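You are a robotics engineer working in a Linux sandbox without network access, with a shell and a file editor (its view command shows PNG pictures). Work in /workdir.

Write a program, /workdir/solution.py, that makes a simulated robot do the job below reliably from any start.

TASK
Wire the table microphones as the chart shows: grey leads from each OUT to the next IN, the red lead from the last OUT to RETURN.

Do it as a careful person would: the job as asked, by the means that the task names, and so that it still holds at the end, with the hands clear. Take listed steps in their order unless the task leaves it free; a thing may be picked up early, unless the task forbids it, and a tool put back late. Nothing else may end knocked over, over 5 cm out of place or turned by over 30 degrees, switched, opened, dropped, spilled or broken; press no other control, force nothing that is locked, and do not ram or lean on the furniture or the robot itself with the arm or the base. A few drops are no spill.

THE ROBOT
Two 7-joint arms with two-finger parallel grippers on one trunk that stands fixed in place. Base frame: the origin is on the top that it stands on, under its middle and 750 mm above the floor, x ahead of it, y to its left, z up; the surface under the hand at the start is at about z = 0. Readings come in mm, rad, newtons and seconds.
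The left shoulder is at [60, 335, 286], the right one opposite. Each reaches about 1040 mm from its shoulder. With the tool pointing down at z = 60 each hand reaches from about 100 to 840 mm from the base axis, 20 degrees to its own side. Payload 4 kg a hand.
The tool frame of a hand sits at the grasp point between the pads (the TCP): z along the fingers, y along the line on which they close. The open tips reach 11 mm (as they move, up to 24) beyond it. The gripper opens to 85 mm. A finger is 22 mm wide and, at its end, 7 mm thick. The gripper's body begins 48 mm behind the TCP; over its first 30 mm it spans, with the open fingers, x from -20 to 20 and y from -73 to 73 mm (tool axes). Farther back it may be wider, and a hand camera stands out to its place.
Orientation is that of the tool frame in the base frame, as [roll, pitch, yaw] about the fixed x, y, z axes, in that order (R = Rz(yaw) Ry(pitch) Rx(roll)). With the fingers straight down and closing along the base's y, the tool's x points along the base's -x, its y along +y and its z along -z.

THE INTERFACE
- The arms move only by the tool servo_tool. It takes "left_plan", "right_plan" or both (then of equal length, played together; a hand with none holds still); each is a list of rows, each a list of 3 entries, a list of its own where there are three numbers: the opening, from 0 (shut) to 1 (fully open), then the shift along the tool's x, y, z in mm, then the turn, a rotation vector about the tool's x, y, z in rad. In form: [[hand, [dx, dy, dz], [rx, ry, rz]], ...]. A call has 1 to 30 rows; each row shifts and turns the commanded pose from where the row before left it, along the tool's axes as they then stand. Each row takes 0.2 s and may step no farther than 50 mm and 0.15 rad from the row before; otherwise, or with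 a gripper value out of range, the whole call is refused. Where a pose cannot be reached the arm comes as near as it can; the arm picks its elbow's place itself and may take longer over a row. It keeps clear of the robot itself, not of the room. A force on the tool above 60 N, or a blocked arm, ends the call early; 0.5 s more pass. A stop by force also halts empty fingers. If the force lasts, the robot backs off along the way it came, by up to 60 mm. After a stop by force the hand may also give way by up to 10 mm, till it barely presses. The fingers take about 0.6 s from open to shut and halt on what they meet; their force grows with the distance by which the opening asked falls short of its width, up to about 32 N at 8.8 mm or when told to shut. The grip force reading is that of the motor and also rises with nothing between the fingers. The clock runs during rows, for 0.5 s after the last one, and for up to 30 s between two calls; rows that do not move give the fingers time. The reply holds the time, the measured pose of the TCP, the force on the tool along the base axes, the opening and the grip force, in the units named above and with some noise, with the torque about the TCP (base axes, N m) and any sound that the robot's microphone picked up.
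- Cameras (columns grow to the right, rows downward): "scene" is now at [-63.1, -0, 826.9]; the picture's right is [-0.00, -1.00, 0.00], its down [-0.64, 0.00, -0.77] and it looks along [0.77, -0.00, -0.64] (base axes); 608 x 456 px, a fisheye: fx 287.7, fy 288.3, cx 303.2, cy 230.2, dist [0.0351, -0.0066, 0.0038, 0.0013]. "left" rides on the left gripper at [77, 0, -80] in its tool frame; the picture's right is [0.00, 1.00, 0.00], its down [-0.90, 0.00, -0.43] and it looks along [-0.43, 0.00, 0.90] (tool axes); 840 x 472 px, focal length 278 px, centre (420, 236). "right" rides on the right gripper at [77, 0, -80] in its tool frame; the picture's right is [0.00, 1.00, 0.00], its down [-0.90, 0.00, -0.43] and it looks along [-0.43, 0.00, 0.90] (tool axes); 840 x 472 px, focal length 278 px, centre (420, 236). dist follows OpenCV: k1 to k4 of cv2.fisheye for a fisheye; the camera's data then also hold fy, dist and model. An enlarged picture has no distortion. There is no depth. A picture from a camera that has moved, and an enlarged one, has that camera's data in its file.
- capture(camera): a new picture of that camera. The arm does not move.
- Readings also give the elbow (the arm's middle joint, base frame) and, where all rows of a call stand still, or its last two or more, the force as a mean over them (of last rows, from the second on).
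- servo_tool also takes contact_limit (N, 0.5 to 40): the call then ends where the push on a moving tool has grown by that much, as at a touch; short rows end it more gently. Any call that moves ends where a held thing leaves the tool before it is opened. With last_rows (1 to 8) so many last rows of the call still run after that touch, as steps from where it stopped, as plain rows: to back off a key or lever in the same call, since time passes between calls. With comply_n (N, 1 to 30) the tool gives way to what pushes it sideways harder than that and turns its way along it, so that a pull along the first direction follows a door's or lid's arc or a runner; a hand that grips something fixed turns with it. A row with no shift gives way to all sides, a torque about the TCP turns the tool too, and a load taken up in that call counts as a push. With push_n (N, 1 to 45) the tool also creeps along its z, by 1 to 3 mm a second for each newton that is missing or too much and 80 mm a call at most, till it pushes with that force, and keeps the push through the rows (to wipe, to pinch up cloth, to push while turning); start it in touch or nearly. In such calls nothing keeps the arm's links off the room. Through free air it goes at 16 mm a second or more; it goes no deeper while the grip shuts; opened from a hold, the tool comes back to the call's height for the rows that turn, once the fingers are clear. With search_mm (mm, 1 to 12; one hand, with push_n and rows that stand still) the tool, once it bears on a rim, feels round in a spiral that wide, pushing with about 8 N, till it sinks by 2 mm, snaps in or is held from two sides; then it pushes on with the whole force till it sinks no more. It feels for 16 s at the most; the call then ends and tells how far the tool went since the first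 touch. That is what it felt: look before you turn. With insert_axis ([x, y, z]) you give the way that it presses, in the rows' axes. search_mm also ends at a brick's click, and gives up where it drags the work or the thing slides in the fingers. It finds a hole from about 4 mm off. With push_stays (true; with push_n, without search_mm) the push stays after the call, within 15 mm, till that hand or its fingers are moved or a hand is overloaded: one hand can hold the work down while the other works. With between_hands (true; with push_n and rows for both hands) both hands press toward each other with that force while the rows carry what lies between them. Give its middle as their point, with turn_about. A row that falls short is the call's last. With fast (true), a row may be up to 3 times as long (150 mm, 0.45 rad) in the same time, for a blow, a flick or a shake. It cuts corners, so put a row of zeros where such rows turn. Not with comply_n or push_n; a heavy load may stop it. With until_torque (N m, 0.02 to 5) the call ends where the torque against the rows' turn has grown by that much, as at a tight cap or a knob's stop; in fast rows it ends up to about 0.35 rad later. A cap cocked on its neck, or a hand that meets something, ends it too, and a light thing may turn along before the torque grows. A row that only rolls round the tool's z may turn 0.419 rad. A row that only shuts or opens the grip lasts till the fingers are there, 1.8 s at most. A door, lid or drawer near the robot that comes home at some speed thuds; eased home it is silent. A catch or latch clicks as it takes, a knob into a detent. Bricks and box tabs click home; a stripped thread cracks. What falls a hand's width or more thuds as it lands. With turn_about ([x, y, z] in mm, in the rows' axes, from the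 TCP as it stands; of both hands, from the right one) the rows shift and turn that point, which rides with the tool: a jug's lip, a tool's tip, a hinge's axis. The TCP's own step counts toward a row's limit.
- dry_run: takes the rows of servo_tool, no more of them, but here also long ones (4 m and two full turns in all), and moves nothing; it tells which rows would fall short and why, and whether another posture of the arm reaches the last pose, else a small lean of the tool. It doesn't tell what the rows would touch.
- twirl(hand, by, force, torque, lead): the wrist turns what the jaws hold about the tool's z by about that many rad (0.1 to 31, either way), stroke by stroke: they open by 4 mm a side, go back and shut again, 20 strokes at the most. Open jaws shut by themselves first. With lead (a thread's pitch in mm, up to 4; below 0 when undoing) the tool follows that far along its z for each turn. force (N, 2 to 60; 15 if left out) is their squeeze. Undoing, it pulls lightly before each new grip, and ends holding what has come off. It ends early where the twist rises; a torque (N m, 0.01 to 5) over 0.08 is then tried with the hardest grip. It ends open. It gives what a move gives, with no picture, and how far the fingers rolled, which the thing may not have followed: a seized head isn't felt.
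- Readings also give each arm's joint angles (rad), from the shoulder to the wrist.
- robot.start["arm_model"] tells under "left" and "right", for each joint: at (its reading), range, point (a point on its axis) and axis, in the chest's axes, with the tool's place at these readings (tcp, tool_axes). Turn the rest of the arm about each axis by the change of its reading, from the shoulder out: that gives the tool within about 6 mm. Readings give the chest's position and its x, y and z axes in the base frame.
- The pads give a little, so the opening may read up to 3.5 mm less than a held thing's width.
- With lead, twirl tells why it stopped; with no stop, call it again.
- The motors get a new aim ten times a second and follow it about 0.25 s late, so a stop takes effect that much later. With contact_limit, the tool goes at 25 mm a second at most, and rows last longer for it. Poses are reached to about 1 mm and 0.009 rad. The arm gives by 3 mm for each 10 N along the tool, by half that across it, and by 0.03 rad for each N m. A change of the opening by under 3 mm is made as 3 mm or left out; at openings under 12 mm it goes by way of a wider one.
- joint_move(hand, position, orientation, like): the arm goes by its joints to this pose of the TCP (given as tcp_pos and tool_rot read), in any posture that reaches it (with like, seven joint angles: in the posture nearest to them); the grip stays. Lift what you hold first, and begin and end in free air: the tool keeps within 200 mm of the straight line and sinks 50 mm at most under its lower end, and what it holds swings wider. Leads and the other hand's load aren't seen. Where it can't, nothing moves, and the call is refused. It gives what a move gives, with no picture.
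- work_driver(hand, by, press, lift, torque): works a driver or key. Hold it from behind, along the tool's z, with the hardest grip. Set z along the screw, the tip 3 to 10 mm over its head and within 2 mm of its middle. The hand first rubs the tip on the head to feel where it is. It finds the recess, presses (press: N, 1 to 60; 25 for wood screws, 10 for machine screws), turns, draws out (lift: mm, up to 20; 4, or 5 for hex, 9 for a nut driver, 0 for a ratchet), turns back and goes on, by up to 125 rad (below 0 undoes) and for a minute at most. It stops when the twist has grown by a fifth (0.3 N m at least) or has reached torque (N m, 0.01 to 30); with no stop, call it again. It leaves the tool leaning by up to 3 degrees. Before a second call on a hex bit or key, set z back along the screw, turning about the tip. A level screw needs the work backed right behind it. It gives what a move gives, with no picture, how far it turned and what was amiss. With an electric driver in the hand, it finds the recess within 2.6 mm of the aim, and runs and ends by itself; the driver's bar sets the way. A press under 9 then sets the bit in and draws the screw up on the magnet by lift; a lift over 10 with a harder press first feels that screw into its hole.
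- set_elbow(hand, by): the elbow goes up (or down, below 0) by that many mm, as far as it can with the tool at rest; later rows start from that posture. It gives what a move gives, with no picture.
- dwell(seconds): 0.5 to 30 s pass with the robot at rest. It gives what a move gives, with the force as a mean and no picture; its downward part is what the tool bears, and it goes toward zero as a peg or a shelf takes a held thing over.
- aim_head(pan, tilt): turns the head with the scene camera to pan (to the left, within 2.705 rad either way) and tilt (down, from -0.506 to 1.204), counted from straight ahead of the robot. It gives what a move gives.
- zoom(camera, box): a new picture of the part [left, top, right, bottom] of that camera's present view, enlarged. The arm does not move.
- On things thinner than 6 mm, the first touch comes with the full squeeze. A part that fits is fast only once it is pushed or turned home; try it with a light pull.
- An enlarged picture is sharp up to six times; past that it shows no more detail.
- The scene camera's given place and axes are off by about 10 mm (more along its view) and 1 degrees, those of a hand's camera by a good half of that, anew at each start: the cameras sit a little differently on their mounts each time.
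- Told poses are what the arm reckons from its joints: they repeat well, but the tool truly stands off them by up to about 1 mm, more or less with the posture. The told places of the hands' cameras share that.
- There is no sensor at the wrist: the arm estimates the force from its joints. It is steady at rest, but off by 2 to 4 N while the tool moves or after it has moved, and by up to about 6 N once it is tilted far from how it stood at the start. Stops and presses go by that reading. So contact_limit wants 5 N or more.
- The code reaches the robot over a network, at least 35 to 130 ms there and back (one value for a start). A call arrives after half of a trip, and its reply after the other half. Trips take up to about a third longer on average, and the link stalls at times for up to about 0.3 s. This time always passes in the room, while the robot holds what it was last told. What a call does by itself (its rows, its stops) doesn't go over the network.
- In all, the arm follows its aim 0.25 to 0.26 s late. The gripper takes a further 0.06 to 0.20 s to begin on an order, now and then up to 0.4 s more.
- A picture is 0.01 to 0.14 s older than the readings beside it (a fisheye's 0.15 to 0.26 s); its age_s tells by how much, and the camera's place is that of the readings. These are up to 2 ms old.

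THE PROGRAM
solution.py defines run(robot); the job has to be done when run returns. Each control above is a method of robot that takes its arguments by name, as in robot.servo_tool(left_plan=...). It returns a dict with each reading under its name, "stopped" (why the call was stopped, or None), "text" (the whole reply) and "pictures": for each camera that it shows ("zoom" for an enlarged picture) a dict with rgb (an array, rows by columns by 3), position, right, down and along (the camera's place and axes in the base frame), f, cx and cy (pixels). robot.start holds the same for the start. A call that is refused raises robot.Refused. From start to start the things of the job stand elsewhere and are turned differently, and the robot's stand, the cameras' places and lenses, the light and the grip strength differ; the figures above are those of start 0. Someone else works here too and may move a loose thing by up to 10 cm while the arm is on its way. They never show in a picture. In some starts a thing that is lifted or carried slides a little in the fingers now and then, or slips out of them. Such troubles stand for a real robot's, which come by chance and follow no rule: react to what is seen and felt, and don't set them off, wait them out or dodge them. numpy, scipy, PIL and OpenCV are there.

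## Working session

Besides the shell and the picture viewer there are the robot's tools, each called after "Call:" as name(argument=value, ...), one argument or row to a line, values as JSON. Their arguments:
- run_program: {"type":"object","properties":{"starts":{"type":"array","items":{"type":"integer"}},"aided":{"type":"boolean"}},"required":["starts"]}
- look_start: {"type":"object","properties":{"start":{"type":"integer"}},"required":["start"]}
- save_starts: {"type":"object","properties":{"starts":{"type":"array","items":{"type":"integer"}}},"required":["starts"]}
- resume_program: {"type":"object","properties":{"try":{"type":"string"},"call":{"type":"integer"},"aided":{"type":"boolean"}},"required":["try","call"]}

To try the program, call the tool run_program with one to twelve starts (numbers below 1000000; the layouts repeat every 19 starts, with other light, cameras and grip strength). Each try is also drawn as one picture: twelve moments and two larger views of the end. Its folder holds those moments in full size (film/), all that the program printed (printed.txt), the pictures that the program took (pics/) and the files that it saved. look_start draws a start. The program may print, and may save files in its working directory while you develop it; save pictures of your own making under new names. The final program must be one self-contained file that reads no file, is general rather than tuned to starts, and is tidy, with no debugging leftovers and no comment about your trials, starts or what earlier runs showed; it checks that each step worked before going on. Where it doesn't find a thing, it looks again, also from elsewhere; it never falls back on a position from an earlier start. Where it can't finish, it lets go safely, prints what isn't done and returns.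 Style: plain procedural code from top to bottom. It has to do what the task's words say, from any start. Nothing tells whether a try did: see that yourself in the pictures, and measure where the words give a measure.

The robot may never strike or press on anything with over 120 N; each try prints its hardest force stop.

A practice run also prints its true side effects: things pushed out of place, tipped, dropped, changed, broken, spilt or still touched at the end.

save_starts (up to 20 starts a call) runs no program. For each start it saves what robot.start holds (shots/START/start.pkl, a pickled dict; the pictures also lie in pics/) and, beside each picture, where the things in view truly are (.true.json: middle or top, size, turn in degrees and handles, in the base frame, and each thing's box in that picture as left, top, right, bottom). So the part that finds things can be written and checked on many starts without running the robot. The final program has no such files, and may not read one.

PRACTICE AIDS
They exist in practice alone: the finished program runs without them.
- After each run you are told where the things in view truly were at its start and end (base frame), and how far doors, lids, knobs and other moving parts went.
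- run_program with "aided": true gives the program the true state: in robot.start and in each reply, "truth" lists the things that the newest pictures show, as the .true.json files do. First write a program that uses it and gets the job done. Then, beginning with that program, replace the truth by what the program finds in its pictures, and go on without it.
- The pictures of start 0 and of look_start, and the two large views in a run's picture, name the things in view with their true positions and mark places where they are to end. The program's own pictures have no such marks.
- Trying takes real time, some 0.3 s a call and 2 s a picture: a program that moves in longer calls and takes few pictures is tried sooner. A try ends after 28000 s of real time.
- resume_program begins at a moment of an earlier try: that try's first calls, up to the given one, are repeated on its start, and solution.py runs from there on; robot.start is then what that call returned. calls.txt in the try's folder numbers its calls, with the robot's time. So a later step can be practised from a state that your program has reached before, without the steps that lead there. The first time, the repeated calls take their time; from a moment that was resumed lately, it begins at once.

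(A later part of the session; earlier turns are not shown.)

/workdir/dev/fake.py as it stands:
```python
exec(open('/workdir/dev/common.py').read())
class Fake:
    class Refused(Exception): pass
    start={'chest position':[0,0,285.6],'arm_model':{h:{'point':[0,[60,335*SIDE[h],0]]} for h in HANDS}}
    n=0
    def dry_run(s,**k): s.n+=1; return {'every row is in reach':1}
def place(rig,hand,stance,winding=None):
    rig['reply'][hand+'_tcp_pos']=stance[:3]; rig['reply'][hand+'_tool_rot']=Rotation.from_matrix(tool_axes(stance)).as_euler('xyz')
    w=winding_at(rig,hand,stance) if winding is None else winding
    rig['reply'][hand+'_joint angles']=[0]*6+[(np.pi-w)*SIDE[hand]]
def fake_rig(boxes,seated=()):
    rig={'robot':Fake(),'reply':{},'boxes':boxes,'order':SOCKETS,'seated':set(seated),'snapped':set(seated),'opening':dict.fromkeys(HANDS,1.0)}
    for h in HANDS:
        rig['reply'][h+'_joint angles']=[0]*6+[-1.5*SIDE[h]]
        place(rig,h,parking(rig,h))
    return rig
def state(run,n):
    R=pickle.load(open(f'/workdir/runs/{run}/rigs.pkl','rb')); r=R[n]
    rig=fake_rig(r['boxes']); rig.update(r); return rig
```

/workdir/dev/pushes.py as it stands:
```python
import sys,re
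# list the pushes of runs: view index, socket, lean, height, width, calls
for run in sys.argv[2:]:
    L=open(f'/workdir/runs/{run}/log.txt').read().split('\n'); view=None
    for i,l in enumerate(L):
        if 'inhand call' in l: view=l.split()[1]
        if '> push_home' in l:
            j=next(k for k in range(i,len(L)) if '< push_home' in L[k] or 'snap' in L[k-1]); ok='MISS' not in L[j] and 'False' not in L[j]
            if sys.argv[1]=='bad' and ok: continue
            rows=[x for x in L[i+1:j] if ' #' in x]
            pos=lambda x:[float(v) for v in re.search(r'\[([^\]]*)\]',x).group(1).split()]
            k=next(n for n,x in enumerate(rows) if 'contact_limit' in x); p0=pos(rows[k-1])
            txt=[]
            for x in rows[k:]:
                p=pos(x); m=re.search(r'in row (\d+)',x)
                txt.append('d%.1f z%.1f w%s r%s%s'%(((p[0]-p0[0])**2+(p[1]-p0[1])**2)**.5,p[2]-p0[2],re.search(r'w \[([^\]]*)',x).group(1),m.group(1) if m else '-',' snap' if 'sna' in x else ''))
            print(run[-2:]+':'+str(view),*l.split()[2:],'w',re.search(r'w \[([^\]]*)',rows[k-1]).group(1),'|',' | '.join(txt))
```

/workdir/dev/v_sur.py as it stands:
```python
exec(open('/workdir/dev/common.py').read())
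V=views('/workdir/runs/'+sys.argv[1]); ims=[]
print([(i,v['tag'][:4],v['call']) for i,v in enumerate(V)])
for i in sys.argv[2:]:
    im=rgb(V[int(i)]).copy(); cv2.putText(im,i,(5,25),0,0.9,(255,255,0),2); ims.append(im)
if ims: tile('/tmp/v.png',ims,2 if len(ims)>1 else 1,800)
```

Call:
run_program(
  starts=[1000,1001,1002,1003,1004,1005,1006,1007,1008,1009,1010,1011],
)

```text
start 1000: the program ran to its end; ended at 539 s after 337 calls; force stops 0; side effects: none; picture: runs/035_start1000/film.png
truly, at the start (base frame, mm): short grey lead middle [595.0, 99.0, 3.0]; grey plug middle [664.0, 42.0, 7.0], turned -160.0 degrees; grey plug middle [579.0, 11.0, 7.0], turned -160.0 degrees; short grey lead middle [457.0, 111.0, 3.0]; grey plug middle [470.0, 22.0, 7.0], turned 158.0 degrees; grey plug middle [387.0, 56.0, 7.0], turned 158.0 degrees; short grey lead middle [290.0, 97.0, 3.0]; grey plug middle [328.0, 16.0, 7.0], turned 175.0 degrees; grey plug middle [238.0, 24.0, 7.0], turned 175.0 degrees; long red lead middle [433.0, 203.0, 2.0]; red plug middle [751.0, 91.0, 7.0], turned -178.0 degrees; red plug middle [122.0, 73.0, 7.0], turned -178.0 degrees; yellow table microphone middle [479.0, -141.0, 126.0], turned 178.0 degrees; green table microphone middle [316.0, -141.0, 126.0], turned -174.0 degrees; wiring chart middle [370.0, -339.0, 133.0], turned 179.0 degrees; control unit middle [661.0, -133.0, 39.0], turned -166.0 degrees
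truly, at the end (base frame, mm): short grey lead middle [558.0, 19.0, 20.0]; grey plug middle [605.0, -68.0, 30.0], turned -166.0 degrees; grey plug middle [516.0, -48.0, 30.0], turned 178.0 degrees; short grey lead middle [393.0, 31.0, 21.0]; grey plug middle [450.0, -45.0, 30.0], turned 178.0 degrees; grey plug middle [339.0, -44.0, 30.0], turned -174.0 degrees; short grey lead middle [227.0, 25.0, 20.0]; grey plug middle [274.0, -51.0, 30.0], turned -174.0 degrees; grey plug middle [183.0, -53.0, 30.0], turned 177.0 degrees; long red lead middle [412.0, 114.0, 7.0]; red plug middle [683.0, -49.0, 30.0], turned -166.0 degrees; red plug middle [117.0, -49.0, 30.0], turned 177.0 degrees; wiring chart middle [370.0, -339.0, 133.0], turned 179.0 degrees; yellow table microphone middle [479.0, -141.0, 126.0], turned 178.0 degrees; green table microphone middle [316.0, -142.0, 126.0], turned -174.0 degrees
MIC 2 IN - the plug is not where it was
MIC 2 IN - the plug is not where it was
All eight plugs are in.
real 643 cpu 77

start 1001: the program ran to its end; ended at 511 s after 328 calls; force stops 0; side effects: none; picture: runs/035_start1001/film.png
truly, at the start (base frame, mm): short grey lead middle [688.0, 66.0, 3.0]; grey plug middle [723.0, -16.0, 7.0], turned 173.0 degrees; grey plug middle [634.0, -5.0, 7.0], turned 173.0 degrees; short grey lead middle [491.0, 91.0, 3.0]; grey plug middle [550.0, 24.0, 7.0], turned -168.0 degrees; grey plug middle [462.0, 6.0, 7.0], turned -168.0 degrees; short grey lead middle [363.0, 121.0, 3.0]; grey plug middle [371.0, 32.0, 7.0], turned 155.0 degrees; grey plug middle [289.0, 69.0, 7.0], turned 156.0 degrees; long red lead middle [506.0, 185.0, 2.0]; red plug middle [820.0, 62.0, 7.0], turned 180.0 degrees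; red plug middle [190.0, 65.0, 7.0], turned 180.0 degrees; yellow table microphone middle [515.0, -138.0, 126.0], turned 176.0 degrees; green table microphone middle [352.0, -141.0, 126.0], turned -176.0 degrees; wiring chart middle [564.0, -335.0, 133.0], turned -179.0 degrees; blue table microphone middle [176.0, -142.0, 126.0], turned 174.0 degrees
truly, at the end (base frame, mm): short grey lead middle [607.0, 10.0, 20.0]; grey plug middle [654.0, -87.0, 30.0], turned -168.0 degrees; grey plug middle [554.0, -46.0, 30.0], turned 176.0 degrees; short grey lead middle [432.0, 33.0, 21.0]; grey plug middle [488.0, -42.0, 30.0], turned 177.0 degrees; grey plug middle [378.0, -45.0, 30.0], turned -175.0 degrees; short grey lead middle [266.0, 26.0, 20.0]; grey plug middle [312.0, -50.0, 30.0], turned -175.0 degrees; grey plug middle [219.0, -52.0, 30.0], turned 174.0 degrees; long red lead middle [460.0, 99.0, 7.0]; red plug middle [733.0, -71.0, 30.0], turned -169.0 degrees; red plug middle [153.0, -44.0, 30.0], turned 174.0 degrees; wiring chart middle [564.0, -335.0, 133.0], turned -179.0 degrees; green table microphone middle [352.0, -141.0, 126.0], turned -175.0 degrees; yellow table microphone middle [515.0, -138.0, 126.0], turned 176.0 degrees
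All eight plugs are in.
real 614 cpu 75

start 1002: the program ran to its end; ended at 2100 s after 1414 calls; force stops 0; side effects: none; picture: runs/035_start1002/film.png
truly, at the start (base frame, mm): short grey lead middle [552.0, 80.0, 3.0]; grey plug middle [591.0, -1.0, 7.0], turned 175.0 degrees; grey plug middle [501.0, 7.0, 7.0], turned 175.0 degrees; short grey lead middle [399.0, 146.0, 3.0]; grey plug middle [448.0, 71.0, 7.0], turned -177.0 degrees; grey plug middle [358.0, 67.0, 7.0], turned -177.0 degrees; short grey lead middle [207.0, 98.0, 3.0]; grey plug middle [245.0, 20.0, 7.0], turned 179.0 degrees; grey plug middle [155.0, 22.0, 7.0], turned 179.0 degrees; long red lead middle [448.0, 248.0, 2.0]; red plug middle [768.0, 138.0, 7.0], turned -178.0 degrees; red plug middle [138.0, 114.0, 7.0], turned -178.0 degrees; yellow table microphone middle [474.0, -139.0, 126.0], turned 179.0 degrees; wiring chart middle [400.0, -335.0, 133.0], turned 180.0 degrees; green table microphone middle [298.0, -130.0, 126.0], turned 177.0 degrees; control unit middle [678.0, -119.0, 39.0], turned -173.0 degrees
truly, at the end (base frame, mm): short grey lead middle [468.0, 67.0, 27.0]; grey plug middle [404.0, -1.0, 30.0], turned 148.0 degrees; grey plug middle [467.0, -6.0, 30.0], turned 170.0 degrees; short grey lead middle [589.0, 46.0, 16.0]; grey plug middle [629.0, -48.0, 30.0], turned -173.0 degrees; grey plug middle [531.0, -16.0, 30.0], turned 172.0 degrees; short grey lead middle [458.0, 65.0, 20.0]; grey plug middle [345.0, 29.0, 30.0], turned 148.0 degrees; grey plug middle [454.0, 71.0, 8.0], turned 116.0 degrees; long red lead middle [429.0, 272.0, 2.0]; red plug middle [703.0, 206.0, 7.0], turned 171.0 degrees; red plug middle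 [138.0, 114.0, 7.0], turned -178.0 degrees; wiring chart middle [400.0, -335.0, 133.0], turned 180.0 degrees; yellow table microphone middle [486.0, -105.0, 126.0], turned 172.0 degrees
MIC 1 IN - the plug did not snap in
MIC 1 IN - the plug did not snap in
MIC 1 IN - the plug did not snap in
MIC 1 IN - the plug did not snap in
MIC 2 OUT - the fingers met something on the way down
MIC 2 OUT - the fingers met something on the way down
MIC 3 IN - a plug has come out of its socket
MIC 1 IN - a plug has come out of its socket
MIC 1 IN - the fingers met something on the way down
MIC 1 IN - the lead lies where no hand can take it
MIC 1 IN - the lead lies where no hand can take it
MIC 1 IN - the fingers did not get the cable
MIC 3 IN - the lead lies where no hand can take it
MIC 3 IN - the lead lies where no hand can take it
MIC 3 IN - the lead lies where no hand can take it
Not plugged in: MIC 3 IN, MIC 3 OUT, CONTROL RETURN
real 2333 cpu 677

start 1003: the program ran to its end; ended at 613 s after 342 calls; force stops 0; side effects: none; picture: runs/035_start1003/film.png
truly, at the start (base frame, mm): short grey lead middle [272.0, 95.0, 3.0]; grey plug middle [346.0, 127.0, 7.0], turned -86.0 degrees; grey plug middle [353.0, 37.0, 7.0], turned -88.0 degrees; short grey lead middle [188.0, 3.0, 3.0]; grey plug middle [274.0, 31.0, 7.0], turned -102.0 degrees; grey plug middle [252.0, -60.0, 7.0], turned -104.0 degrees; short grey lead middle [232.0, -207.0, 5.0]; grey plug middle [305.0, -178.0, 7.0], turned -103.0 degrees; grey plug middle [311.0, -255.0, 7.0], turned -94.0 degrees; long red lead middle [234.0, -93.0, 3.0]; red plug middle [346.0, 224.0, 7.0], turned -88.0 degrees; red plug middle [360.0, -406.0, 7.0], turned -91.0 degrees; green table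 microphone middle [478.0, -146.0, 126.0], turned -96.0 degrees; yellow table microphone middle [493.0, 32.0, 126.0], turned -91.0 degrees; control unit middle [471.0, 204.0, 39.0], turned -99.0 degrees; blue table microphone middle [485.0, -311.0, 126.0], turned -85.0 degrees
truly, at the end (base frame, mm): short grey lead middle [321.0, 142.0, 20.0]; grey plug middle [391.0, 176.0, 30.0], turned -99.0 degrees; grey plug middle [400.0, 67.0, 30.0], turned -92.0 degrees; short grey lead middle [321.0, -50.0, 16.0]; grey plug middle [398.0, 1.0, 30.0], turned -92.0 degrees; grey plug middle [395.0, -111.0, 30.0], turned -92.0 degrees; short grey lead middle [316.0, -232.0, 20.0]; grey plug middle [395.0, -177.0, 30.0], turned -93.0 degrees; grey plug middle [390.0, -287.0, 30.0], turned -85.0 degrees; long red lead middle [290.0, -70.0, 8.0]; red plug middle [404.0, 255.0, 30.0], turned -99.0 degrees; red plug middle [396.0, -353.0, 30.0], turned -84.0 degrees; blue table microphone middle [487.0, -311.0, 126.0], turned -84.0 degrees; control unit middle [473.0, 204.0, 39.0], turned -99.0 degrees; grooved post middle [430.0, 515.0, 114.0], turned 90.0 degrees; green table microphone middle [490.0, -146.0, 126.0], turned -91.0 degrees
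All eight plugs are in.
real 650 cpu 67

start 1004: the program ran to its end; ended at 659 s after 402 calls; force stops 0; side effects: none; picture: runs/035_start1004/film.png
truly, at the start (base frame, mm): short grey lead middle [571.0, 117.0, 3.0]; grey plug middle [633.0, 52.0, 7.0], turned -166.0 degrees; grey plug middle [545.0, 31.0, 7.0], turned -166.0 degrees; short grey lead middle [380.0, 91.0, 4.0]; grey plug middle [460.0, 62.0, 7.0], turned -141.0 degrees; grey plug middle [399.0, 0.0, 7.0], turned -141.0 degrees; short grey lead middle [306.0, 63.0, 4.0]; grey plug middle [337.0, -16.0, 7.0], turned 169.0 degrees; grey plug middle [248.0, -11.0, 7.0], turned 170.0 degrees; long red lead middle [523.0, 205.0, 2.0]; red plug middle [805.0, 18.0, 7.0], turned 168.0 degrees; red plug middle [190.0, 154.0, 7.0], turned 168.0 degrees; yellow table microphone middle [469.0, -132.0, 126.0], turned 172.0 degrees; wiring chart middle [405.0, -337.0, 133.0], turned -179.0 degrees; green table microphone middle [303.0, -138.0, 126.0], turned 180.0 degrees; control unit middle [664.0, -110.0, 39.0], turned -177.0 degrees
truly, at the end (base frame, mm): short grey lead middle [569.0, 37.0, 21.0]; grey plug middle [620.0, -36.0, 30.0], turned -177.0 degrees; grey plug middle [515.0, -43.0, 30.0], turned 172.0 degrees; short grey lead middle [394.0, 38.0, 19.0]; grey plug middle [450.0, -34.0, 30.0], turned 172.0 degrees; grey plug middle [337.0, -44.0, 30.0], turned 178.0 degrees; short grey lead middle [222.0, 14.0, 19.0]; grey plug middle [270.0, -44.0, 30.0], turned 180.0 degrees; grey plug middle [169.0, -80.0, 30.0], turned 165.0 degrees; long red lead middle [430.0, 91.0, 7.0]; red plug middle [700.0, -31.0, 30.0], turned -177.0 degrees; red plug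 middle [105.0, -62.0, 30.0], turned 164.0 degrees; wiring chart middle [405.0, -337.0, 133.0], turned -179.0 degrees; yellow table microphone middle [469.0, -132.0, 126.0], turned 172.0 degrees; green table microphone middle [303.0, -138.0, 126.0], turned 180.0 degrees
All eight plugs are in.
real 768 cpu 92

start 1005: the program ran to its end; ended at 617 s after 353 calls; force stops 0; side effects: none; picture: runs/035_start1005/film.png
truly, at the start (base frame, mm): short grey lead middle [257.0, 156.0, 3.0]; grey plug middle [340.0, 188.0, 7.0], turned -99.0 degrees; grey plug middle [326.0, 99.0, 7.0], turned -99.0 degrees; short grey lead middle [244.0, -58.0, 3.0]; grey plug middle [297.0, 15.0, 7.0], turned -66.0 degrees; grey plug middle [333.0, -68.0, 7.0], turned -66.0 degrees; short grey lead middle [199.0, -203.0, 3.0]; grey plug middle [264.0, -142.0, 7.0], turned -77.0 degrees; grey plug middle [284.0, -230.0, 7.0], turned -77.0 degrees; long red lead middle [181.0, -66.0, 2.0]; red plug middle [317.0, 243.0, 7.0], turned -93.0 degrees; red plug middle [288.0, -386.0, 7.0], turned -93.0 degrees; control unit middle [455.0, 223.0, 39.0], turned -88.0 degrees; yellow table microphone middle [484.0, 23.0, 126.0], turned -92.0 degrees; green table microphone middle [488.0, -147.0, 126.0], turned -90.0 degrees; black knob middle [410.0, 375.0, 13.0], turned 90.0 degrees
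truly, at the end (base frame, mm): short grey lead middle [310.0, 117.0, 21.0]; grey plug middle [380.0, 180.0, 30.0], turned -88.0 degrees; grey plug middle [392.0, 58.0, 30.0], turned -92.0 degrees; short grey lead middle [316.0, -61.0, 21.0]; grey plug middle [390.0, -8.0, 30.0], turned -91.0 degrees; grey plug middle [394.0, -114.0, 30.0], turned -90.0 degrees; short grey lead middle [310.0, -223.0, 21.0]; grey plug middle [394.0, -180.0, 30.0], turned -89.0 degrees; grey plug middle [379.0, -268.0, 30.0], turned -87.0 degrees; long red lead middle [227.0, -37.0, 7.0]; red plug middle [377.0, 260.0, 30.0], turned -88.0 degrees; red plug middle [382.0, -334.0, 30.0], turned -88.0 degrees; blue table microphone middle [475.0, -297.0, 126.0], turned -88.0 degrees; control unit middle [455.0, 223.0, 39.0], turned -88.0 degrees; green table microphone middle [489.0, -147.0, 126.0], turned -90.0 degrees; grooved post middle [430.0, 515.0, 114.0], turned 90.0 degrees
MIC 3 IN - the left hand did not get through
All eight plugs are in.
real 621 cpu 70

start 1006: the program ran to its end; ended at 555 s after 344 calls; force stops 0; side effects: none; picture: runs/035_start1006/film.png
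truly, at the start (base frame, mm): short grey lead middle [705.0, 126.0, 4.0]; grey plug middle [697.0, 36.0, 7.0], turned 147.0 degrees; grey plug middle [633.0, 84.0, 7.0], turned 152.0 degrees; short grey lead middle [468.0, 142.0, 4.0]; grey plug middle [544.0, 96.0, 7.0], turned -154.0 degrees; grey plug middle [461.0, 51.0, 7.0], turned -153.0 degrees; short grey lead middle [290.0, 140.0, 3.0]; grey plug middle [314.0, 54.0, 7.0], turned 166.0 degrees; grey plug middle [227.0, 76.0, 7.0], turned 166.0 degrees; long red lead middle [500.0, 163.0, 3.0]; red plug middle [796.0, 0.0, 7.0], turned 169.0 degrees; red plug middle [170.0, 86.0, 7.0], turned 172.0 degrees; yellow table microphone middle [512.0, -123.0, 126.0], turned -179.0 degrees; wiring chart middle [447.0, -329.0, 133.0], turned 178.0 degrees; green table microphone middle [344.0, -124.0, 126.0], turned -178.0 degrees; blue table microphone middle [192.0, -125.0, 126.0], turned 178.0 degrees
truly, at the end (base frame, mm): short grey lead middle [598.0, 37.0, 14.0]; grey plug middle [652.0, -47.0, 30.0], turned 178.0 degrees; grey plug middle [544.0, -29.0, 30.0], turned -179.0 degrees; short grey lead middle [421.0, 45.0, 14.0]; grey plug middle [478.0, -30.0, 30.0], turned -179.0 degrees; grey plug middle [373.0, -28.0, 30.0], turned -178.0 degrees; short grey lead middle [268.0, 45.0, 20.0]; grey plug middle [308.0, -31.0, 30.0], turned -178.0 degrees; grey plug middle [227.0, -32.0, 30.0], turned 179.0 degrees; long red lead middle [481.0, 67.0, 9.0]; red plug middle [732.0, -50.0, 30.0], turned 178.0 degrees; red plug middle [161.0, -30.0, 30.0], turned 178.0 degrees; wiring chart middle [447.0, -329.0, 133.0], turned 178.0 degrees; yellow table microphone middle [512.0, -124.0, 126.0], turned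 -179.0 degrees; green table microphone middle [344.0, -124.0, 126.0], turned -178.0 degrees
All eight plugs are in.
real 690 cpu 79

start 1007: the program ran to its end; ended at 501 s after 319 calls; force stops 0; side effects: none; picture: runs/035_start1007/film.png
truly, at the start (base frame, mm): short grey lead middle [541.0, 98.0, 3.0]; grey plug middle [591.0, 24.0, 7.0], turned -176.0 degrees; grey plug middle [501.0, 18.0, 7.0], turned -176.0 degrees; short grey lead middle [387.0, 139.0, 3.0]; grey plug middle [466.0, 96.0, 7.0], turned -149.0 degrees; grey plug middle [389.0, 49.0, 7.0], turned -149.0 degrees; short grey lead middle [200.0, 137.0, 3.0]; grey plug middle [243.0, 61.0, 7.0], turned -178.0 degrees; grey plug middle [153.0, 58.0, 7.0], turned -178.0 degrees; long red lead middle [459.0, 207.0, 2.0]; red plug middle [754.0, 43.0, 7.0], turned 172.0 degrees; red plug middle [130.0, 131.0, 7.0], turned 172.0 degrees; yellow table microphone middle [467.0, -134.0, 126.0], turned 172.0 degrees; wiring chart middle [376.0, -333.0, 133.0], turned 179.0 degrees; green table microphone middle [296.0, -133.0, 126.0], turned 179.0 degrees; control unit middle [671.0, -149.0, 39.0], turned -170.0 degrees
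truly, at the end (base frame, mm): short grey lead middle [570.0, 13.0, 20.0]; grey plug middle [619.0, -81.0, 30.0], turned -170.0 degrees; grey plug middle [512.0, -45.0, 30.0], turned 173.0 degrees; short grey lead middle [393.0, 38.0, 21.0]; grey plug middle [447.0, -37.0, 30.0], turned 173.0 degrees; grey plug middle [331.0, -39.0, 30.0], turned 179.0 degrees; short grey lead middle [233.0, 39.0, 20.0]; grey plug middle [265.0, -38.0, 30.0], turned 179.0 degrees; grey plug middle [182.0, -37.0, 30.0], turned 173.0 degrees; long red lead middle [427.0, 110.0, 7.0]; red plug middle [698.0, -67.0, 30.0], turned -170.0 degrees; red plug middle [117.0, -29.0, 30.0], turned 173.0 degrees; wiring chart middle [376.0, -333.0, 133.0], turned 179.0 degrees; yellow table microphone middle [467.0, -134.0, 126.0], turned 173.0 degrees; green table microphone middle [296.0, -133.0, 126.0], turned 179.0 degrees
All eight plugs are in.
real 634 cpu 72

start 1008: the program ran to its end; ended at 511 s after 309 calls; force stops 0; side effects: none; picture: runs/035_start1008/film.png
truly, at the start (base frame, mm): short grey lead middle [585.0, 112.0, 3.0]; grey plug middle [607.0, 26.0, 7.0], turned 164.0 degrees; grey plug middle [520.0, 50.0, 7.0], turned 164.0 degrees; short grey lead middle [409.0, 91.0, 3.0]; grey plug middle [451.0, 12.0, 7.0], turned 178.0 degrees; grey plug middle [361.0, 15.0, 7.0], turned 178.0 degrees; short grey lead middle [173.0, 113.0, 3.0]; grey plug middle [242.0, 56.0, 7.0], turned -159.0 degrees; grey plug middle [158.0, 25.0, 7.0], turned -159.0 degrees; long red lead middle [442.0, 249.0, 2.0]; red plug middle [766.0, 155.0, 7.0], turned -175.0 degrees; red plug middle [138.0, 102.0, 7.0], turned -175.0 degrees; wiring chart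 middle [397.0, -339.0, 133.0], turned -180.0 degrees; yellow table microphone middle [480.0, -149.0, 126.0], turned -179.0 degrees; green table microphone middle [307.0, -144.0, 126.0], turned -179.0 degrees; control unit middle [678.0, -145.0, 39.0], turned -165.0 degrees
truly, at the end (base frame, mm): short grey lead middle [562.0, 8.0, 20.0]; grey plug middle [620.0, -81.0, 30.0], turned -165.0 degrees; grey plug middle [512.0, -55.0, 30.0], turned -179.0 degrees; short grey lead middle [392.0, 24.0, 21.0]; grey plug middle [446.0, -56.0, 30.0], turned -179.0 degrees; grey plug middle [338.0, -48.0, 30.0], turned -178.0 degrees; short grey lead middle [217.0, 28.0, 16.0]; grey plug middle [271.0, -50.0, 30.0], turned -175.0 degrees; grey plug middle [180.0, -56.0, 30.0], turned 177.0 degrees; long red lead middle [410.0, 108.0, 7.0]; red plug middle [697.0, -60.0, 30.0], turned -165.0 degrees; red plug middle [115.0, -51.0, 30.0], turned 175.0 degrees; wiring chart middle [397.0, -339.0, 133.0], turned -180.0 degrees; yellow table microphone middle [480.0, -149.0, 126.0], turned -179.0 degrees; green table microphone middle [307.0, -144.0, 126.0], turned -178.0 degrees
All eight plugs are in.
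real 637 cpu 74

start 1009: the program ran to its end; ended at 634 s after 385 calls; force stops 0; side effects: none; picture: runs/035_start1009/film.png
truly, at the start (base frame, mm): short grey lead middle [227.0, 162.0, 3.0]; grey plug middle [278.0, 235.0, 7.0], turned -65.0 degrees; grey plug middle [316.0, 153.0, 7.0], turned -65.0 degrees; short grey lead middle [233.0, 18.0, 3.0]; grey plug middle [314.0, 56.0, 7.0], turned -95.0 degrees; grey plug middle [306.0, -34.0, 7.0], turned -95.0 degrees; short grey lead middle [173.0, -191.0, 3.0]; grey plug middle [254.0, -155.0, 7.0], turned -97.0 degrees; grey plug middle [244.0, -245.0, 7.0], turned -96.0 degrees; long red lead middle [328.0, -108.0, 4.0]; red plug middle [359.0, 211.0, 7.0], turned -85.0 degrees; red plug middle [418.0, -417.0, 7.0], turned -85.0 degrees; green table microphone middle [488.0, -147.0, 126.0], turned -90.0 degrees; control unit middle [488.0, 225.0, 39.0], turned -80.0 degrees; yellow table microphone middle [477.0, 24.0, 126.0], turned -95.0 degrees; black knob middle [410.0, 375.0, 13.0], turned 90.0 degrees
truly, at the end (base frame, mm): short grey lead middle [327.0, 124.0, 20.0]; grey plug middle [420.0, 173.0, 30.0], turned -80.0 degrees; grey plug middle [387.0, 66.0, 30.0], turned -95.0 degrees; short grey lead middle [312.0, -56.0, 21.0]; grey plug middle [381.0, 0.0, 30.0], turned -95.0 degrees; grey plug middle [394.0, -114.0, 30.0], turned -90.0 degrees; short grey lead middle [318.0, -236.0, 21.0]; grey plug middle [394.0, -180.0, 30.0], turned -90.0 degrees; grey plug middle [394.0, -290.0, 30.0], turned -89.0 degrees; long red lead middle [326.0, -77.0, 11.0]; red plug middle [406.0, 252.0, 30.0], turned -80.0 degrees; red plug middle [395.0, -356.0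, 30.0], turned -89.0 degrees; blue table microphone middle [489.0, -322.0, 126.0], turned -89.0 degrees; control unit middle [489.0, 226.0, 39.0], turned -80.0 degrees; green table microphone middle [489.0, -147.0, 126.0], turned -90.0 degrees; grooved post middle [430.0, 515.0, 114.0], turned 90.0 degrees
All eight plugs are in.
real 705 cpu 70

start 1010: the program ran to its end; ended at 558 s after 348 calls; force stops 0; side effects: none; picture: runs/035_start1010/film.png
truly, at the start (base frame, mm): short grey lead middle [646.0, 109.0, 3.0]; grey plug middle [638.0, 20.0, 7.0], turned 145.0 degrees; grey plug middle [565.0, 73.0, 7.0], turned 145.0 degrees; short grey lead middle [405.0, 99.0, 3.0]; grey plug middle [416.0, 10.0, 7.0], turned 157.0 degrees; grey plug middle [333.0, 46.0, 7.0], turned 157.0 degrees; short grey lead middle [198.0, 156.0, 3.0]; grey plug middle [275.0, 111.0, 7.0], turned -151.0 degrees; grey plug middle [197.0, 67.0, 7.0], turned -151.0 degrees; long red lead middle [417.0, 196.0, 2.0]; red plug middle [703.0, 16.0, 7.0], turned 169.0 degrees; red plug middle [85.0, 138.0, 7.0], turned 169.0 degrees; wiring chart middle [410.0, -331.0, 133.0], turned -179.0 degrees; yellow table microphone middle [489.0, -139.0, 126.0], turned -175.0 degrees; green table microphone middle [303.0, -138.0, 126.0], turned 177.0 degrees; control unit middle [664.0, -130.0, 39.0], turned -180.0 degrees
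truly, at the end (base frame, mm): short grey lead middle [568.0, 29.0, 21.0]; grey plug middle [624.0, -53.0, 30.0], turned -180.0 degrees; grey plug middle [514.0, -42.0, 30.0], turned -175.0 degrees; short grey lead middle [394.0, 30.0, 20.0]; grey plug middle [448.0, -47.0, 30.0], turned -175.0 degrees; grey plug middle [341.0, -46.0, 30.0], turned 178.0 degrees; short grey lead middle [231.0, 34.0, 19.0]; grey plug middle [275.0, -43.0, 30.0], turned 177.0 degrees; grey plug middle [177.0, -43.0, 30.0], turned 174.0 degrees; long red lead middle [416.0, 114.0, 7.0]; red plug middle [704.0, -53.0, 30.0], turned -180.0 degrees; red plug middle [111.0, -36.0, 30.0], turned 174.0 degrees; wiring chart middle [410.0, -331.0, 133.0], turned -179.0 degrees; yellow table microphone middle [490.0, -139.0, 126.0], turned -175.0 degrees; green table microphone middle [304.0, -139.0, 126.0], turned 178.0 degrees
CONTROL OUT - the plug is not where it was
MIC 3 OUT - the fingers met something on the way down
All eight plugs are in.
real 656 cpu 87

start 1011: the program ran to its end; ended at 634 s after 906 calls; force stops 0; side effects: none; picture: runs/035_start1011/film.png
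truly, at the start (base frame, mm): short grey lead middle [573.0, 80.0, 3.0]; grey plug middle [632.0, 13.0, 7.0], turned -169.0 degrees; grey plug middle [544.0, -4.0, 7.0], turned -169.0 degrees; short grey lead middle [460.0, 127.0, 3.0]; grey plug middle [466.0, 38.0, 7.0], turned 153.0 degrees; grey plug middle [385.0, 78.0, 7.0], turned 153.0 degrees; short grey lead middle [243.0, 161.0, 4.0]; grey plug middle [311.0, 102.0, 7.0], turned -160.0 degrees; grey plug middle [226.0, 73.0, 7.0], turned -161.0 degrees; long red lead middle [419.0, 162.0, 3.0]; red plug middle [737.0, 47.0, 7.0], turned -179.0 degrees; red plug middle [107.0, 34.0, 7.0], turned -179.0 degrees; yellow table microphone middle [469.0, -147.0, 126.0], turned 178.0 degrees; wiring chart middle [400.0, -335.0, 133.0], turned 180.0 degrees; green table microphone middle [289.0, -144.0, 126.0], turned 174.0 degrees; control unit middle [656.0, -122.0, 39.0], turned -178.0 degrees
truly, at the end (base frame, mm): short grey lead middle [559.0, 26.0, 21.0]; grey plug middle [613.0, -47.0, 30.0], turned -178.0 degrees; grey plug middle [507.0, -54.0, 30.0], turned 178.0 degrees; short grey lead middle [392.0, 22.0, 13.0]; grey plug middle [441.0, -52.0, 30.0], turned 178.0 degrees; grey plug middle [332.0, -53.0, 30.0], turned 174.0 degrees; short grey lead middle [236.0, 24.0, 17.0]; grey plug middle [266.0, -46.0, 30.0], turned 175.0 degrees; grey plug middle [181.0, -55.0, 30.0], turned 168.0 degrees; long red lead middle [367.0, 55.0, 11.0]; red plug middle [693.0, -44.0, 30.0], turned -178.0 degrees; red plug middle [116.0, -41.0, 30.0], turned 168.0 degrees; wiring chart middle [400.0, -335.0, 133.0], turned 180.0 degrees; yellow table microphone middle [470.0, -147.0, 126.0], turned 178.0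 degrees; green table microphone middle [290.0, -143.0, 126.0], turned 174.0 degrees
All eight plugs are in.
real 958 cpu 107
```

```bash
cd /workdir && L=runs/035_start1002/log.txt; n=$(grep -n SCRAMBLED $L | cut -d: -f1); tail -n +$n $L | grep "^> serve\|^> sort\|< choose_plug\|> shift_plug\|> pull_cable\|> push_home\|serve MISS\|look .* survey\|snap$\|pop\|< crossed" | sed 's/,\[[^]]*\.\.\],/,/' | cut -c1-110 | head -70
```

```text
> sort_out 1 0
  look 7 survey call 67
  < crossed_pair ([444.7 -2.12 4.53],[497.8 28.65 5.06])
  > shift_plug grey [444.7 -2.12 4.53]
> sort_out 2 0
  look 9 survey call 82
> serve (CONTROL,OUT) 1 0
  look 10 survey call 85
  < choose_plug ([583.9 61.86 5.06],True)
  > push_home left (CONTROL,OUT) 0.25 2.29
    #105 L 27 contact_limit=20 [627.9 -38.3 51] F [-0 1 0] w [14.8] el [382 174 507] q [0.47 -2.06] stopped in
> serve (MIC 1,IN) 1 0
  look 14 survey call 113
  < choose_plug ([496.3 21.15 4.18],False)
  > shift_plug grey [496.3 21.15 4.18]
> serve (MIC 1,IN) 2 0
  look 16 survey call 133
  < choose_plug ([536.4 -10.08 10.82],False)
  > shift_plug grey [536.4 -10.08 10.82]
> serve (MIC 1,IN) 3 0
  look 18 survey call 150
  < choose_plug ([483.4 7.45 4.18],True)
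  > push_home left (MIC 1,IN) 0.25 1.99
< serve MISS the plug did not snap in
> serve (MIC 1,IN) 4 1
  look 22 survey call 180
  < choose_plug ([488.5 22.35 4.18],True)
  > push_home left (MIC 1,IN) 0.25 2.59
< serve MISS the plug did not snap in
> serve (MIC 1,IN) 5 2
  look 26 survey call 208
  < choose_plug ([490 23.47 4.18],True)
  > push_home left (MIC 1,IN) 0.25 1.59
< serve MISS the plug did not snap in
> serve (MIC 1,IN) 6 3
  look 30 survey call 242
  < choose_plug ([493.1 26.56 4.18],True)
  > push_home left (MIC 1,IN) 0.25 2.29
< serve MISS the plug did not snap in
> serve (MIC 1,IN) 7 4
  look 34 survey call 279
  < choose_plug ([493.4 27.34 4.18],True)
  > push_home left (MIC 1,IN) 0.25 1.99
    #308 L 19 contact_limit=30 [509.9 -39.4 48.6] F [3 -1 -3] w [15.1] el [326 164 567] q [0.58 -1.95] stopped
> serve (MIC 1,OUT) 1 0
  look 38 survey call 316
  < choose_plug ([521.2 -33.47 4.7],True)
  > pull_cable
> serve (MIC 1,OUT) 2 0
  look 39 survey call 330
  < choose_plug ([487.7 -15.89 4.18],True)
  > pull_cable
> serve (MIC 1,OUT) 3 0
  look 40 survey call 341
  < choose_plug ([565 39.11 4.35],True)
  > push_home left (MIC 1,OUT) 0.25 1.39
    #361 L 27 contact_limit=20 [444 -34.1 49.9] F [0 3 1] w [15.1] el [293 166 595] q [0.63 -1.91] stopped in 
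> serve (MIC 2,IN) 1 0
  look 44 survey call 369
  < choose_plug (None,False)
  > pull_cable
> serve (MIC 2,IN) 2 0
  look 45 survey call 380
  < choose_plug (None,False)
  > pull_cable
> serve (MIC 2,IN) 3 0
  look 46 survey call 392
  < choose_plug (None,False)
  > pull_cable
    #398 L 7 contact_limit=5 [606.8 31 27.9] F [0 1 -1] w [2.5] el [343 126 521] q [0.64 -2.52] stopped in row
```

```bash
cd /workdir && python dev/v_sur.py 035_start1002 7 9 14 16 18 22 38 44 >/dev/null; python dev/pushes.py all 035_start1002 | cut -c1-280
```

```text
02:None left (CONTROL,OUT) 0.25 2.29 w 14.8 | d19.1 z0.2 w14.8 r21 snap
02:None left (MIC 1,IN) 0.25 1.99 w 15.1 | d22.9 z-3.9 w15.1 r25
02:None left (MIC 1,IN) 0.25 2.59 w 14.8 | d23.0 z-3.7 w14.8 r25
02:None left (MIC 1,IN) 0.25 1.59 w 15.1 | d17.3 z-1.4 w15.1 r21 | d19.7 z-0.6 w15.1 r14
02:None left (MIC 1,IN) 0.25 2.29 w 15.1 | d11.2 z-0.4 w15.1 r18 | d11.8 z2.7 w15.1 r- | d13.5 z2.7 w15.1 r11 | d11.0 z0.5 w15.1 r- | d13.1 z-0.1 w15.1 r11 | d11.5 z-3.1 w15.1 r- | d13.7 z-2.7 w15.1 r10 | d12.1 z-5.5 w15.1 r- | d12.9 z-5.4 w15.1 r13 | d13.8 z-5.7 w15.1 r14
02:None left (MIC 1,IN) 0.25 1.99 w 15.1 | d11.5 z-0.9 w14.8 r17 | d12.2 z2.4 w14.8 r- | d14.1 z2.0 w14.8 r11 | d14.5 z4.3 w14.8 r- | d15.4 z4.5 w15.1 r10 | d13.3 z1.9 w14.8 r- | d15.2 z1.9 w14.8 r10 | d13.2 z-0.9 w14.8 r- | d23.6 z-2.6 w15.1 r19 snap
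02:None left (MIC 1,OUT) 0.25 1.39 w 14.8 | d19.0 z-0.1 w15.1 r21 snap
02:None left (MIC 2,IN) 0.25 1.59 w 15.1 | d18.8 z0.0 w14.8 r19 snap
02:None left (MIC 2,OUT) 0.25 2.29 w 14.8 | d17.7 z-0.1 w14.8 r20 snap
02:None left (CONTROL,OUT) 0.25 1.99 w 14.8 | d17.1 z0.3 w15.1 r21 snap
02:None left (MIC 1,IN) 0.25 1.99 w 15.1 | d10.3 z1.6 w14.8 r15 | d8.6 z-1.6 w14.8 r- | d14.2 z-1.9 w15.1 r11 | d20.8 z-3.4 w15.1 r15 snap
02:None left (MIC 2,OUT) 0.25 2.79 w 15.1 | d12.1 z-0.2 w15.1 r18 snap
```

View /tmp/v.png

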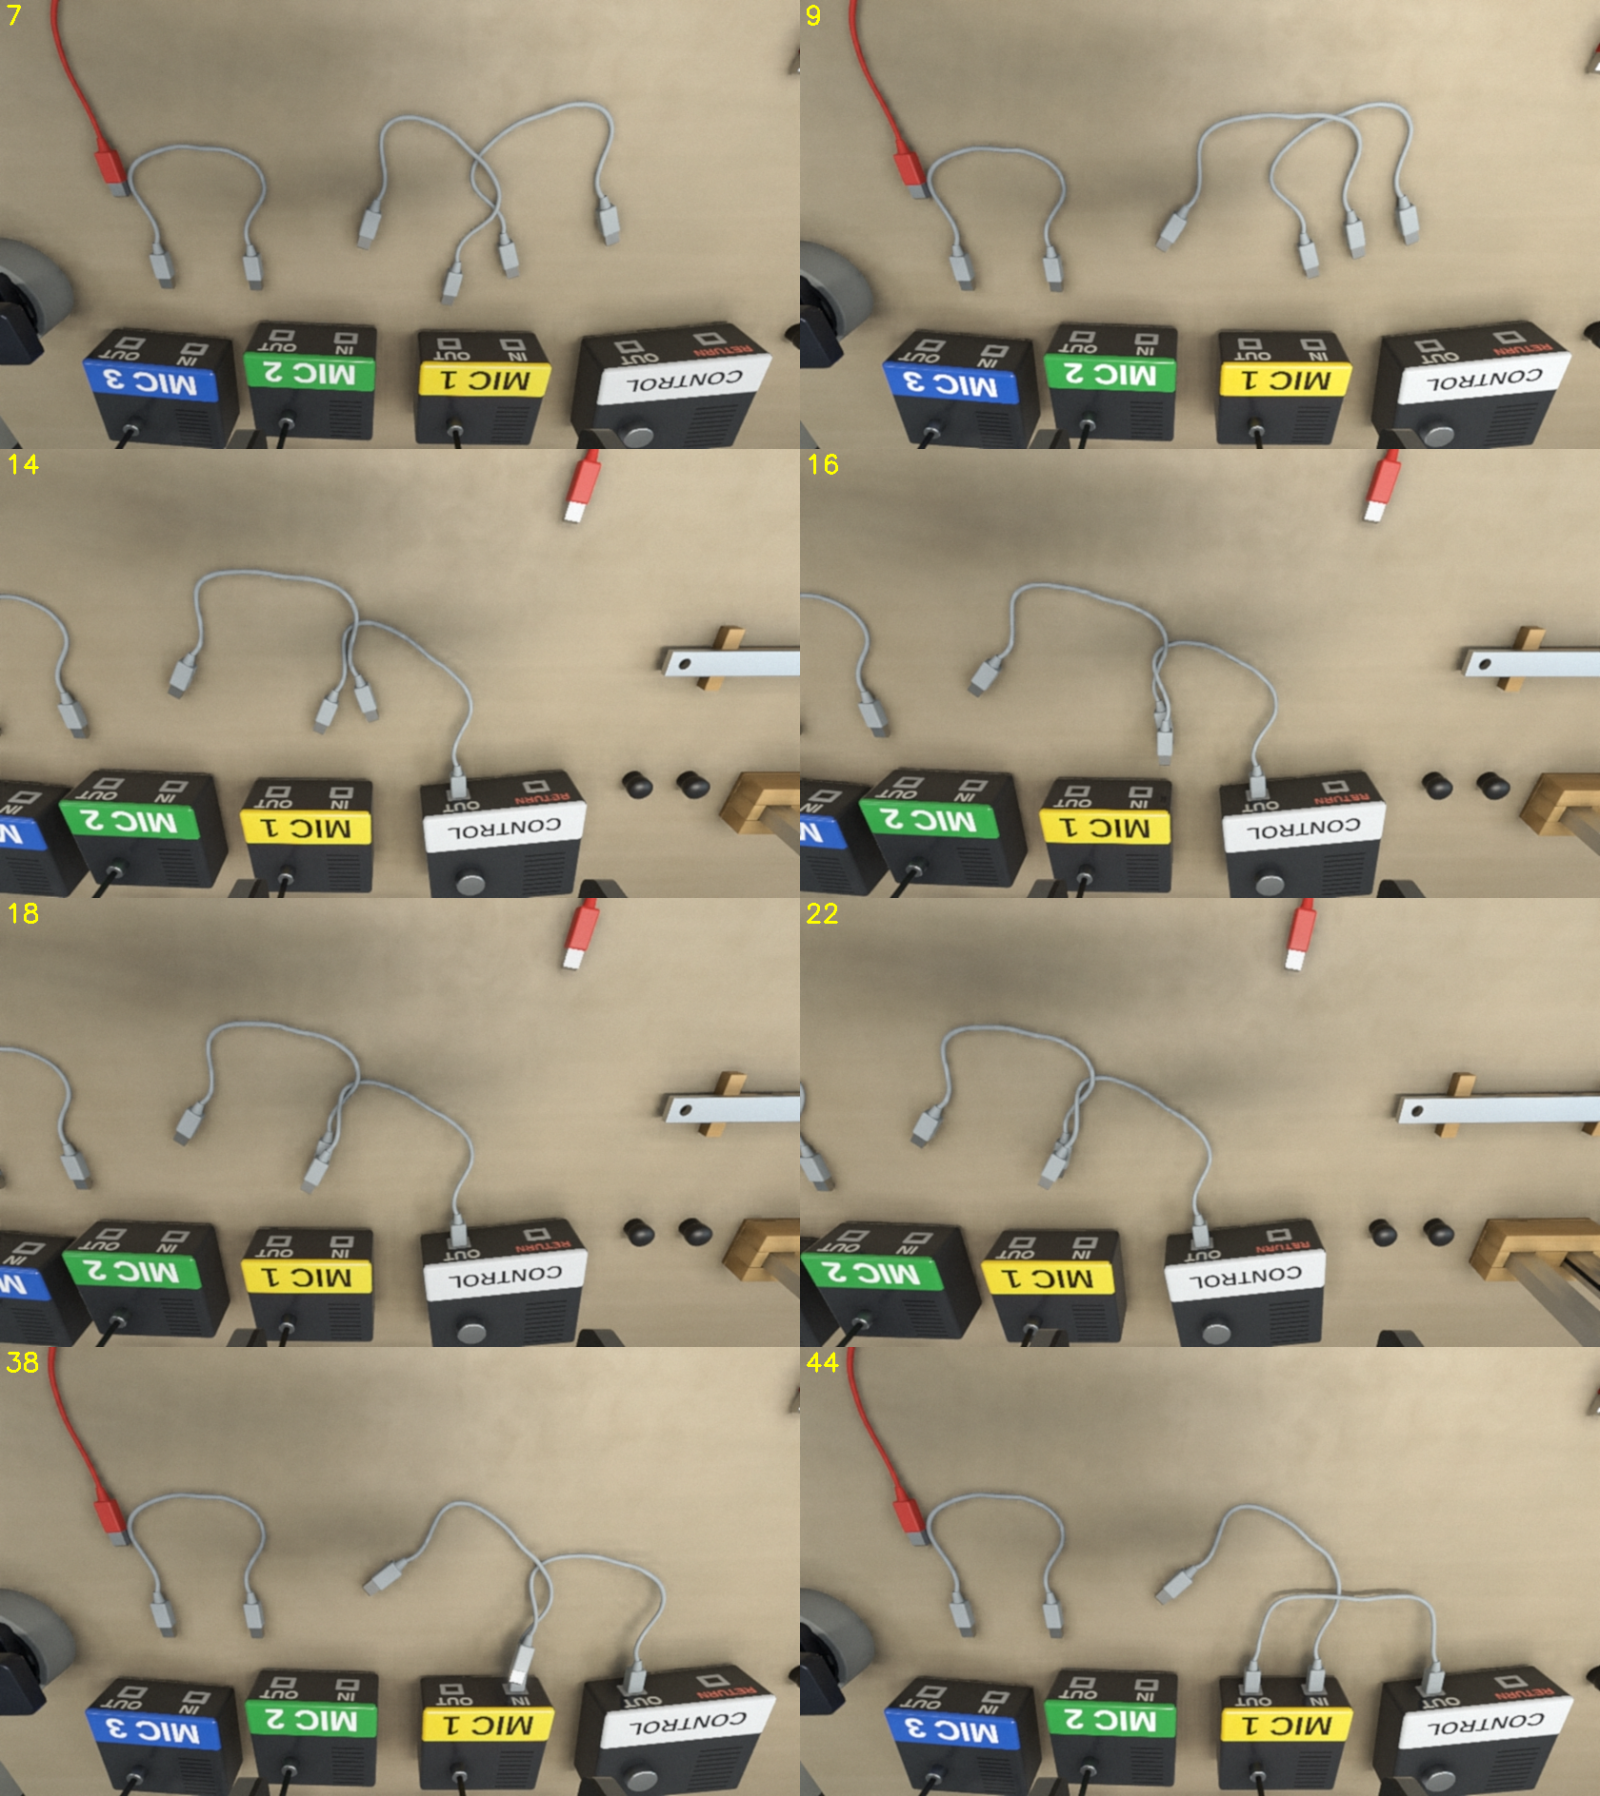

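```bash
cd /workdir && for r in 030_start35 030_start54 030_start73 030_start92 035_start1004; do echo $r; grep "^> serve\|^> sort\|> shift_plug\|> pull_cable\|look .* survey\|< crossed\|SCRAM" runs/$r/log.txt | head -9 | cut -c1-80 | tr '\n' ';'; echo; done; cat dev/t_ord.py; python dev/v_sur.py 030_start35 0 2 4 5 9 13 > /dev/null
```

```text
030_start35
> sort_out 1 0;  look 0 survey call 11;  < crossed_pair ([399 -2.46 -0.98],[338.9 -18.43 -1.68]);  > shift_plug grey [399 -2.46 -0.98];> sort_out 2 0;  look 2 survey call 26;> serve (MIC 3,IN) 1 0;  look 3 survey call 29;> serve (MIC 2,OUT) 1 0;
030_start54
> sort_out 1 0;  look 0 survey call 12;  < crossed_pair ([398.3 -1.89 -0.97],[335.3 -17.83 -1.84]);  > shift_plug grey [398.3 -1.89 -0.97];> sort_out 2 0;  look 2 survey call 27;> serve (MIC 3,IN) 1 0;  look 3 survey call 30;> serve (MIC 2,OUT) 1 0;
030_start73
> sort_out 1 0;  look 0 survey call 12;  < crossed_pair ([395.4 -5.41 -1.01],[335 -20.85 -1.71]);  > shift_plug grey [395.4 -5.41 -1.01];> sort_out 2 0;  look 2 survey call 27;> serve (MIC 3,IN) 1 0;  look 3 survey call 30;> serve (MIC 2,OUT) 1 0;
030_start92
> sort_out 1 0;  look 0 survey call 11;  < crossed_pair ([398.1 -3.47 -1],[336.7 -18.29 -1.7]);  > shift_plug grey [398.1 -3.47 -1];> sort_out 2 0;  look 2 survey call 25;> serve (MIC 3,IN) 1 0;  look 3 survey call 28;> serve (MIC 2,OUT) 1 0;
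035_start1004
look 0 survey call 11;> pull_cable;look 1 survey call 27;> pull_cable;look 2 survey call 38;> shift_plug grey [349.4 69.35 -2.06];look 4 survey call 52;> pull_cable;SCRAMBLED 4;
exec(open('/workdir/dev/fake.py').read())
_om=on_map
for run in sys.argv[1:]:
    run,_,i=run.partition(':')
    v=views('/workdir/runs/'+run)[int(i or 0)]; rgb(v); rig=fake_rig(v['boxes'])
    row=row_of(rig); m=to_own(row,v['target'])
    table=map_table(v,rig['boxes'],beyond(row,m[0]-200,m[1]-350),420,700)
    plugs=loose_plugs(rig,'grey',table,v)
    offset = (np.mean([along_row(rig, plug) for plug in plugs]) - np.mean([along_row(rig, seat_of(rig, socket)) for socket in SOCKETS[:6]]))
    L=[]
    def on_map(t,l,p,o=0.0):
        r=_om(t,l,p,o)
        if l=='light': L.append((r.mean().round(2),round(sys._getframe(1).f_locals.get('slant') or sys._getframe(2).f_locals.get('slant'),2)))
        return r
    print(run,i,len(plugs),round(offset),crossed_pair(table,plugs),*L)
```

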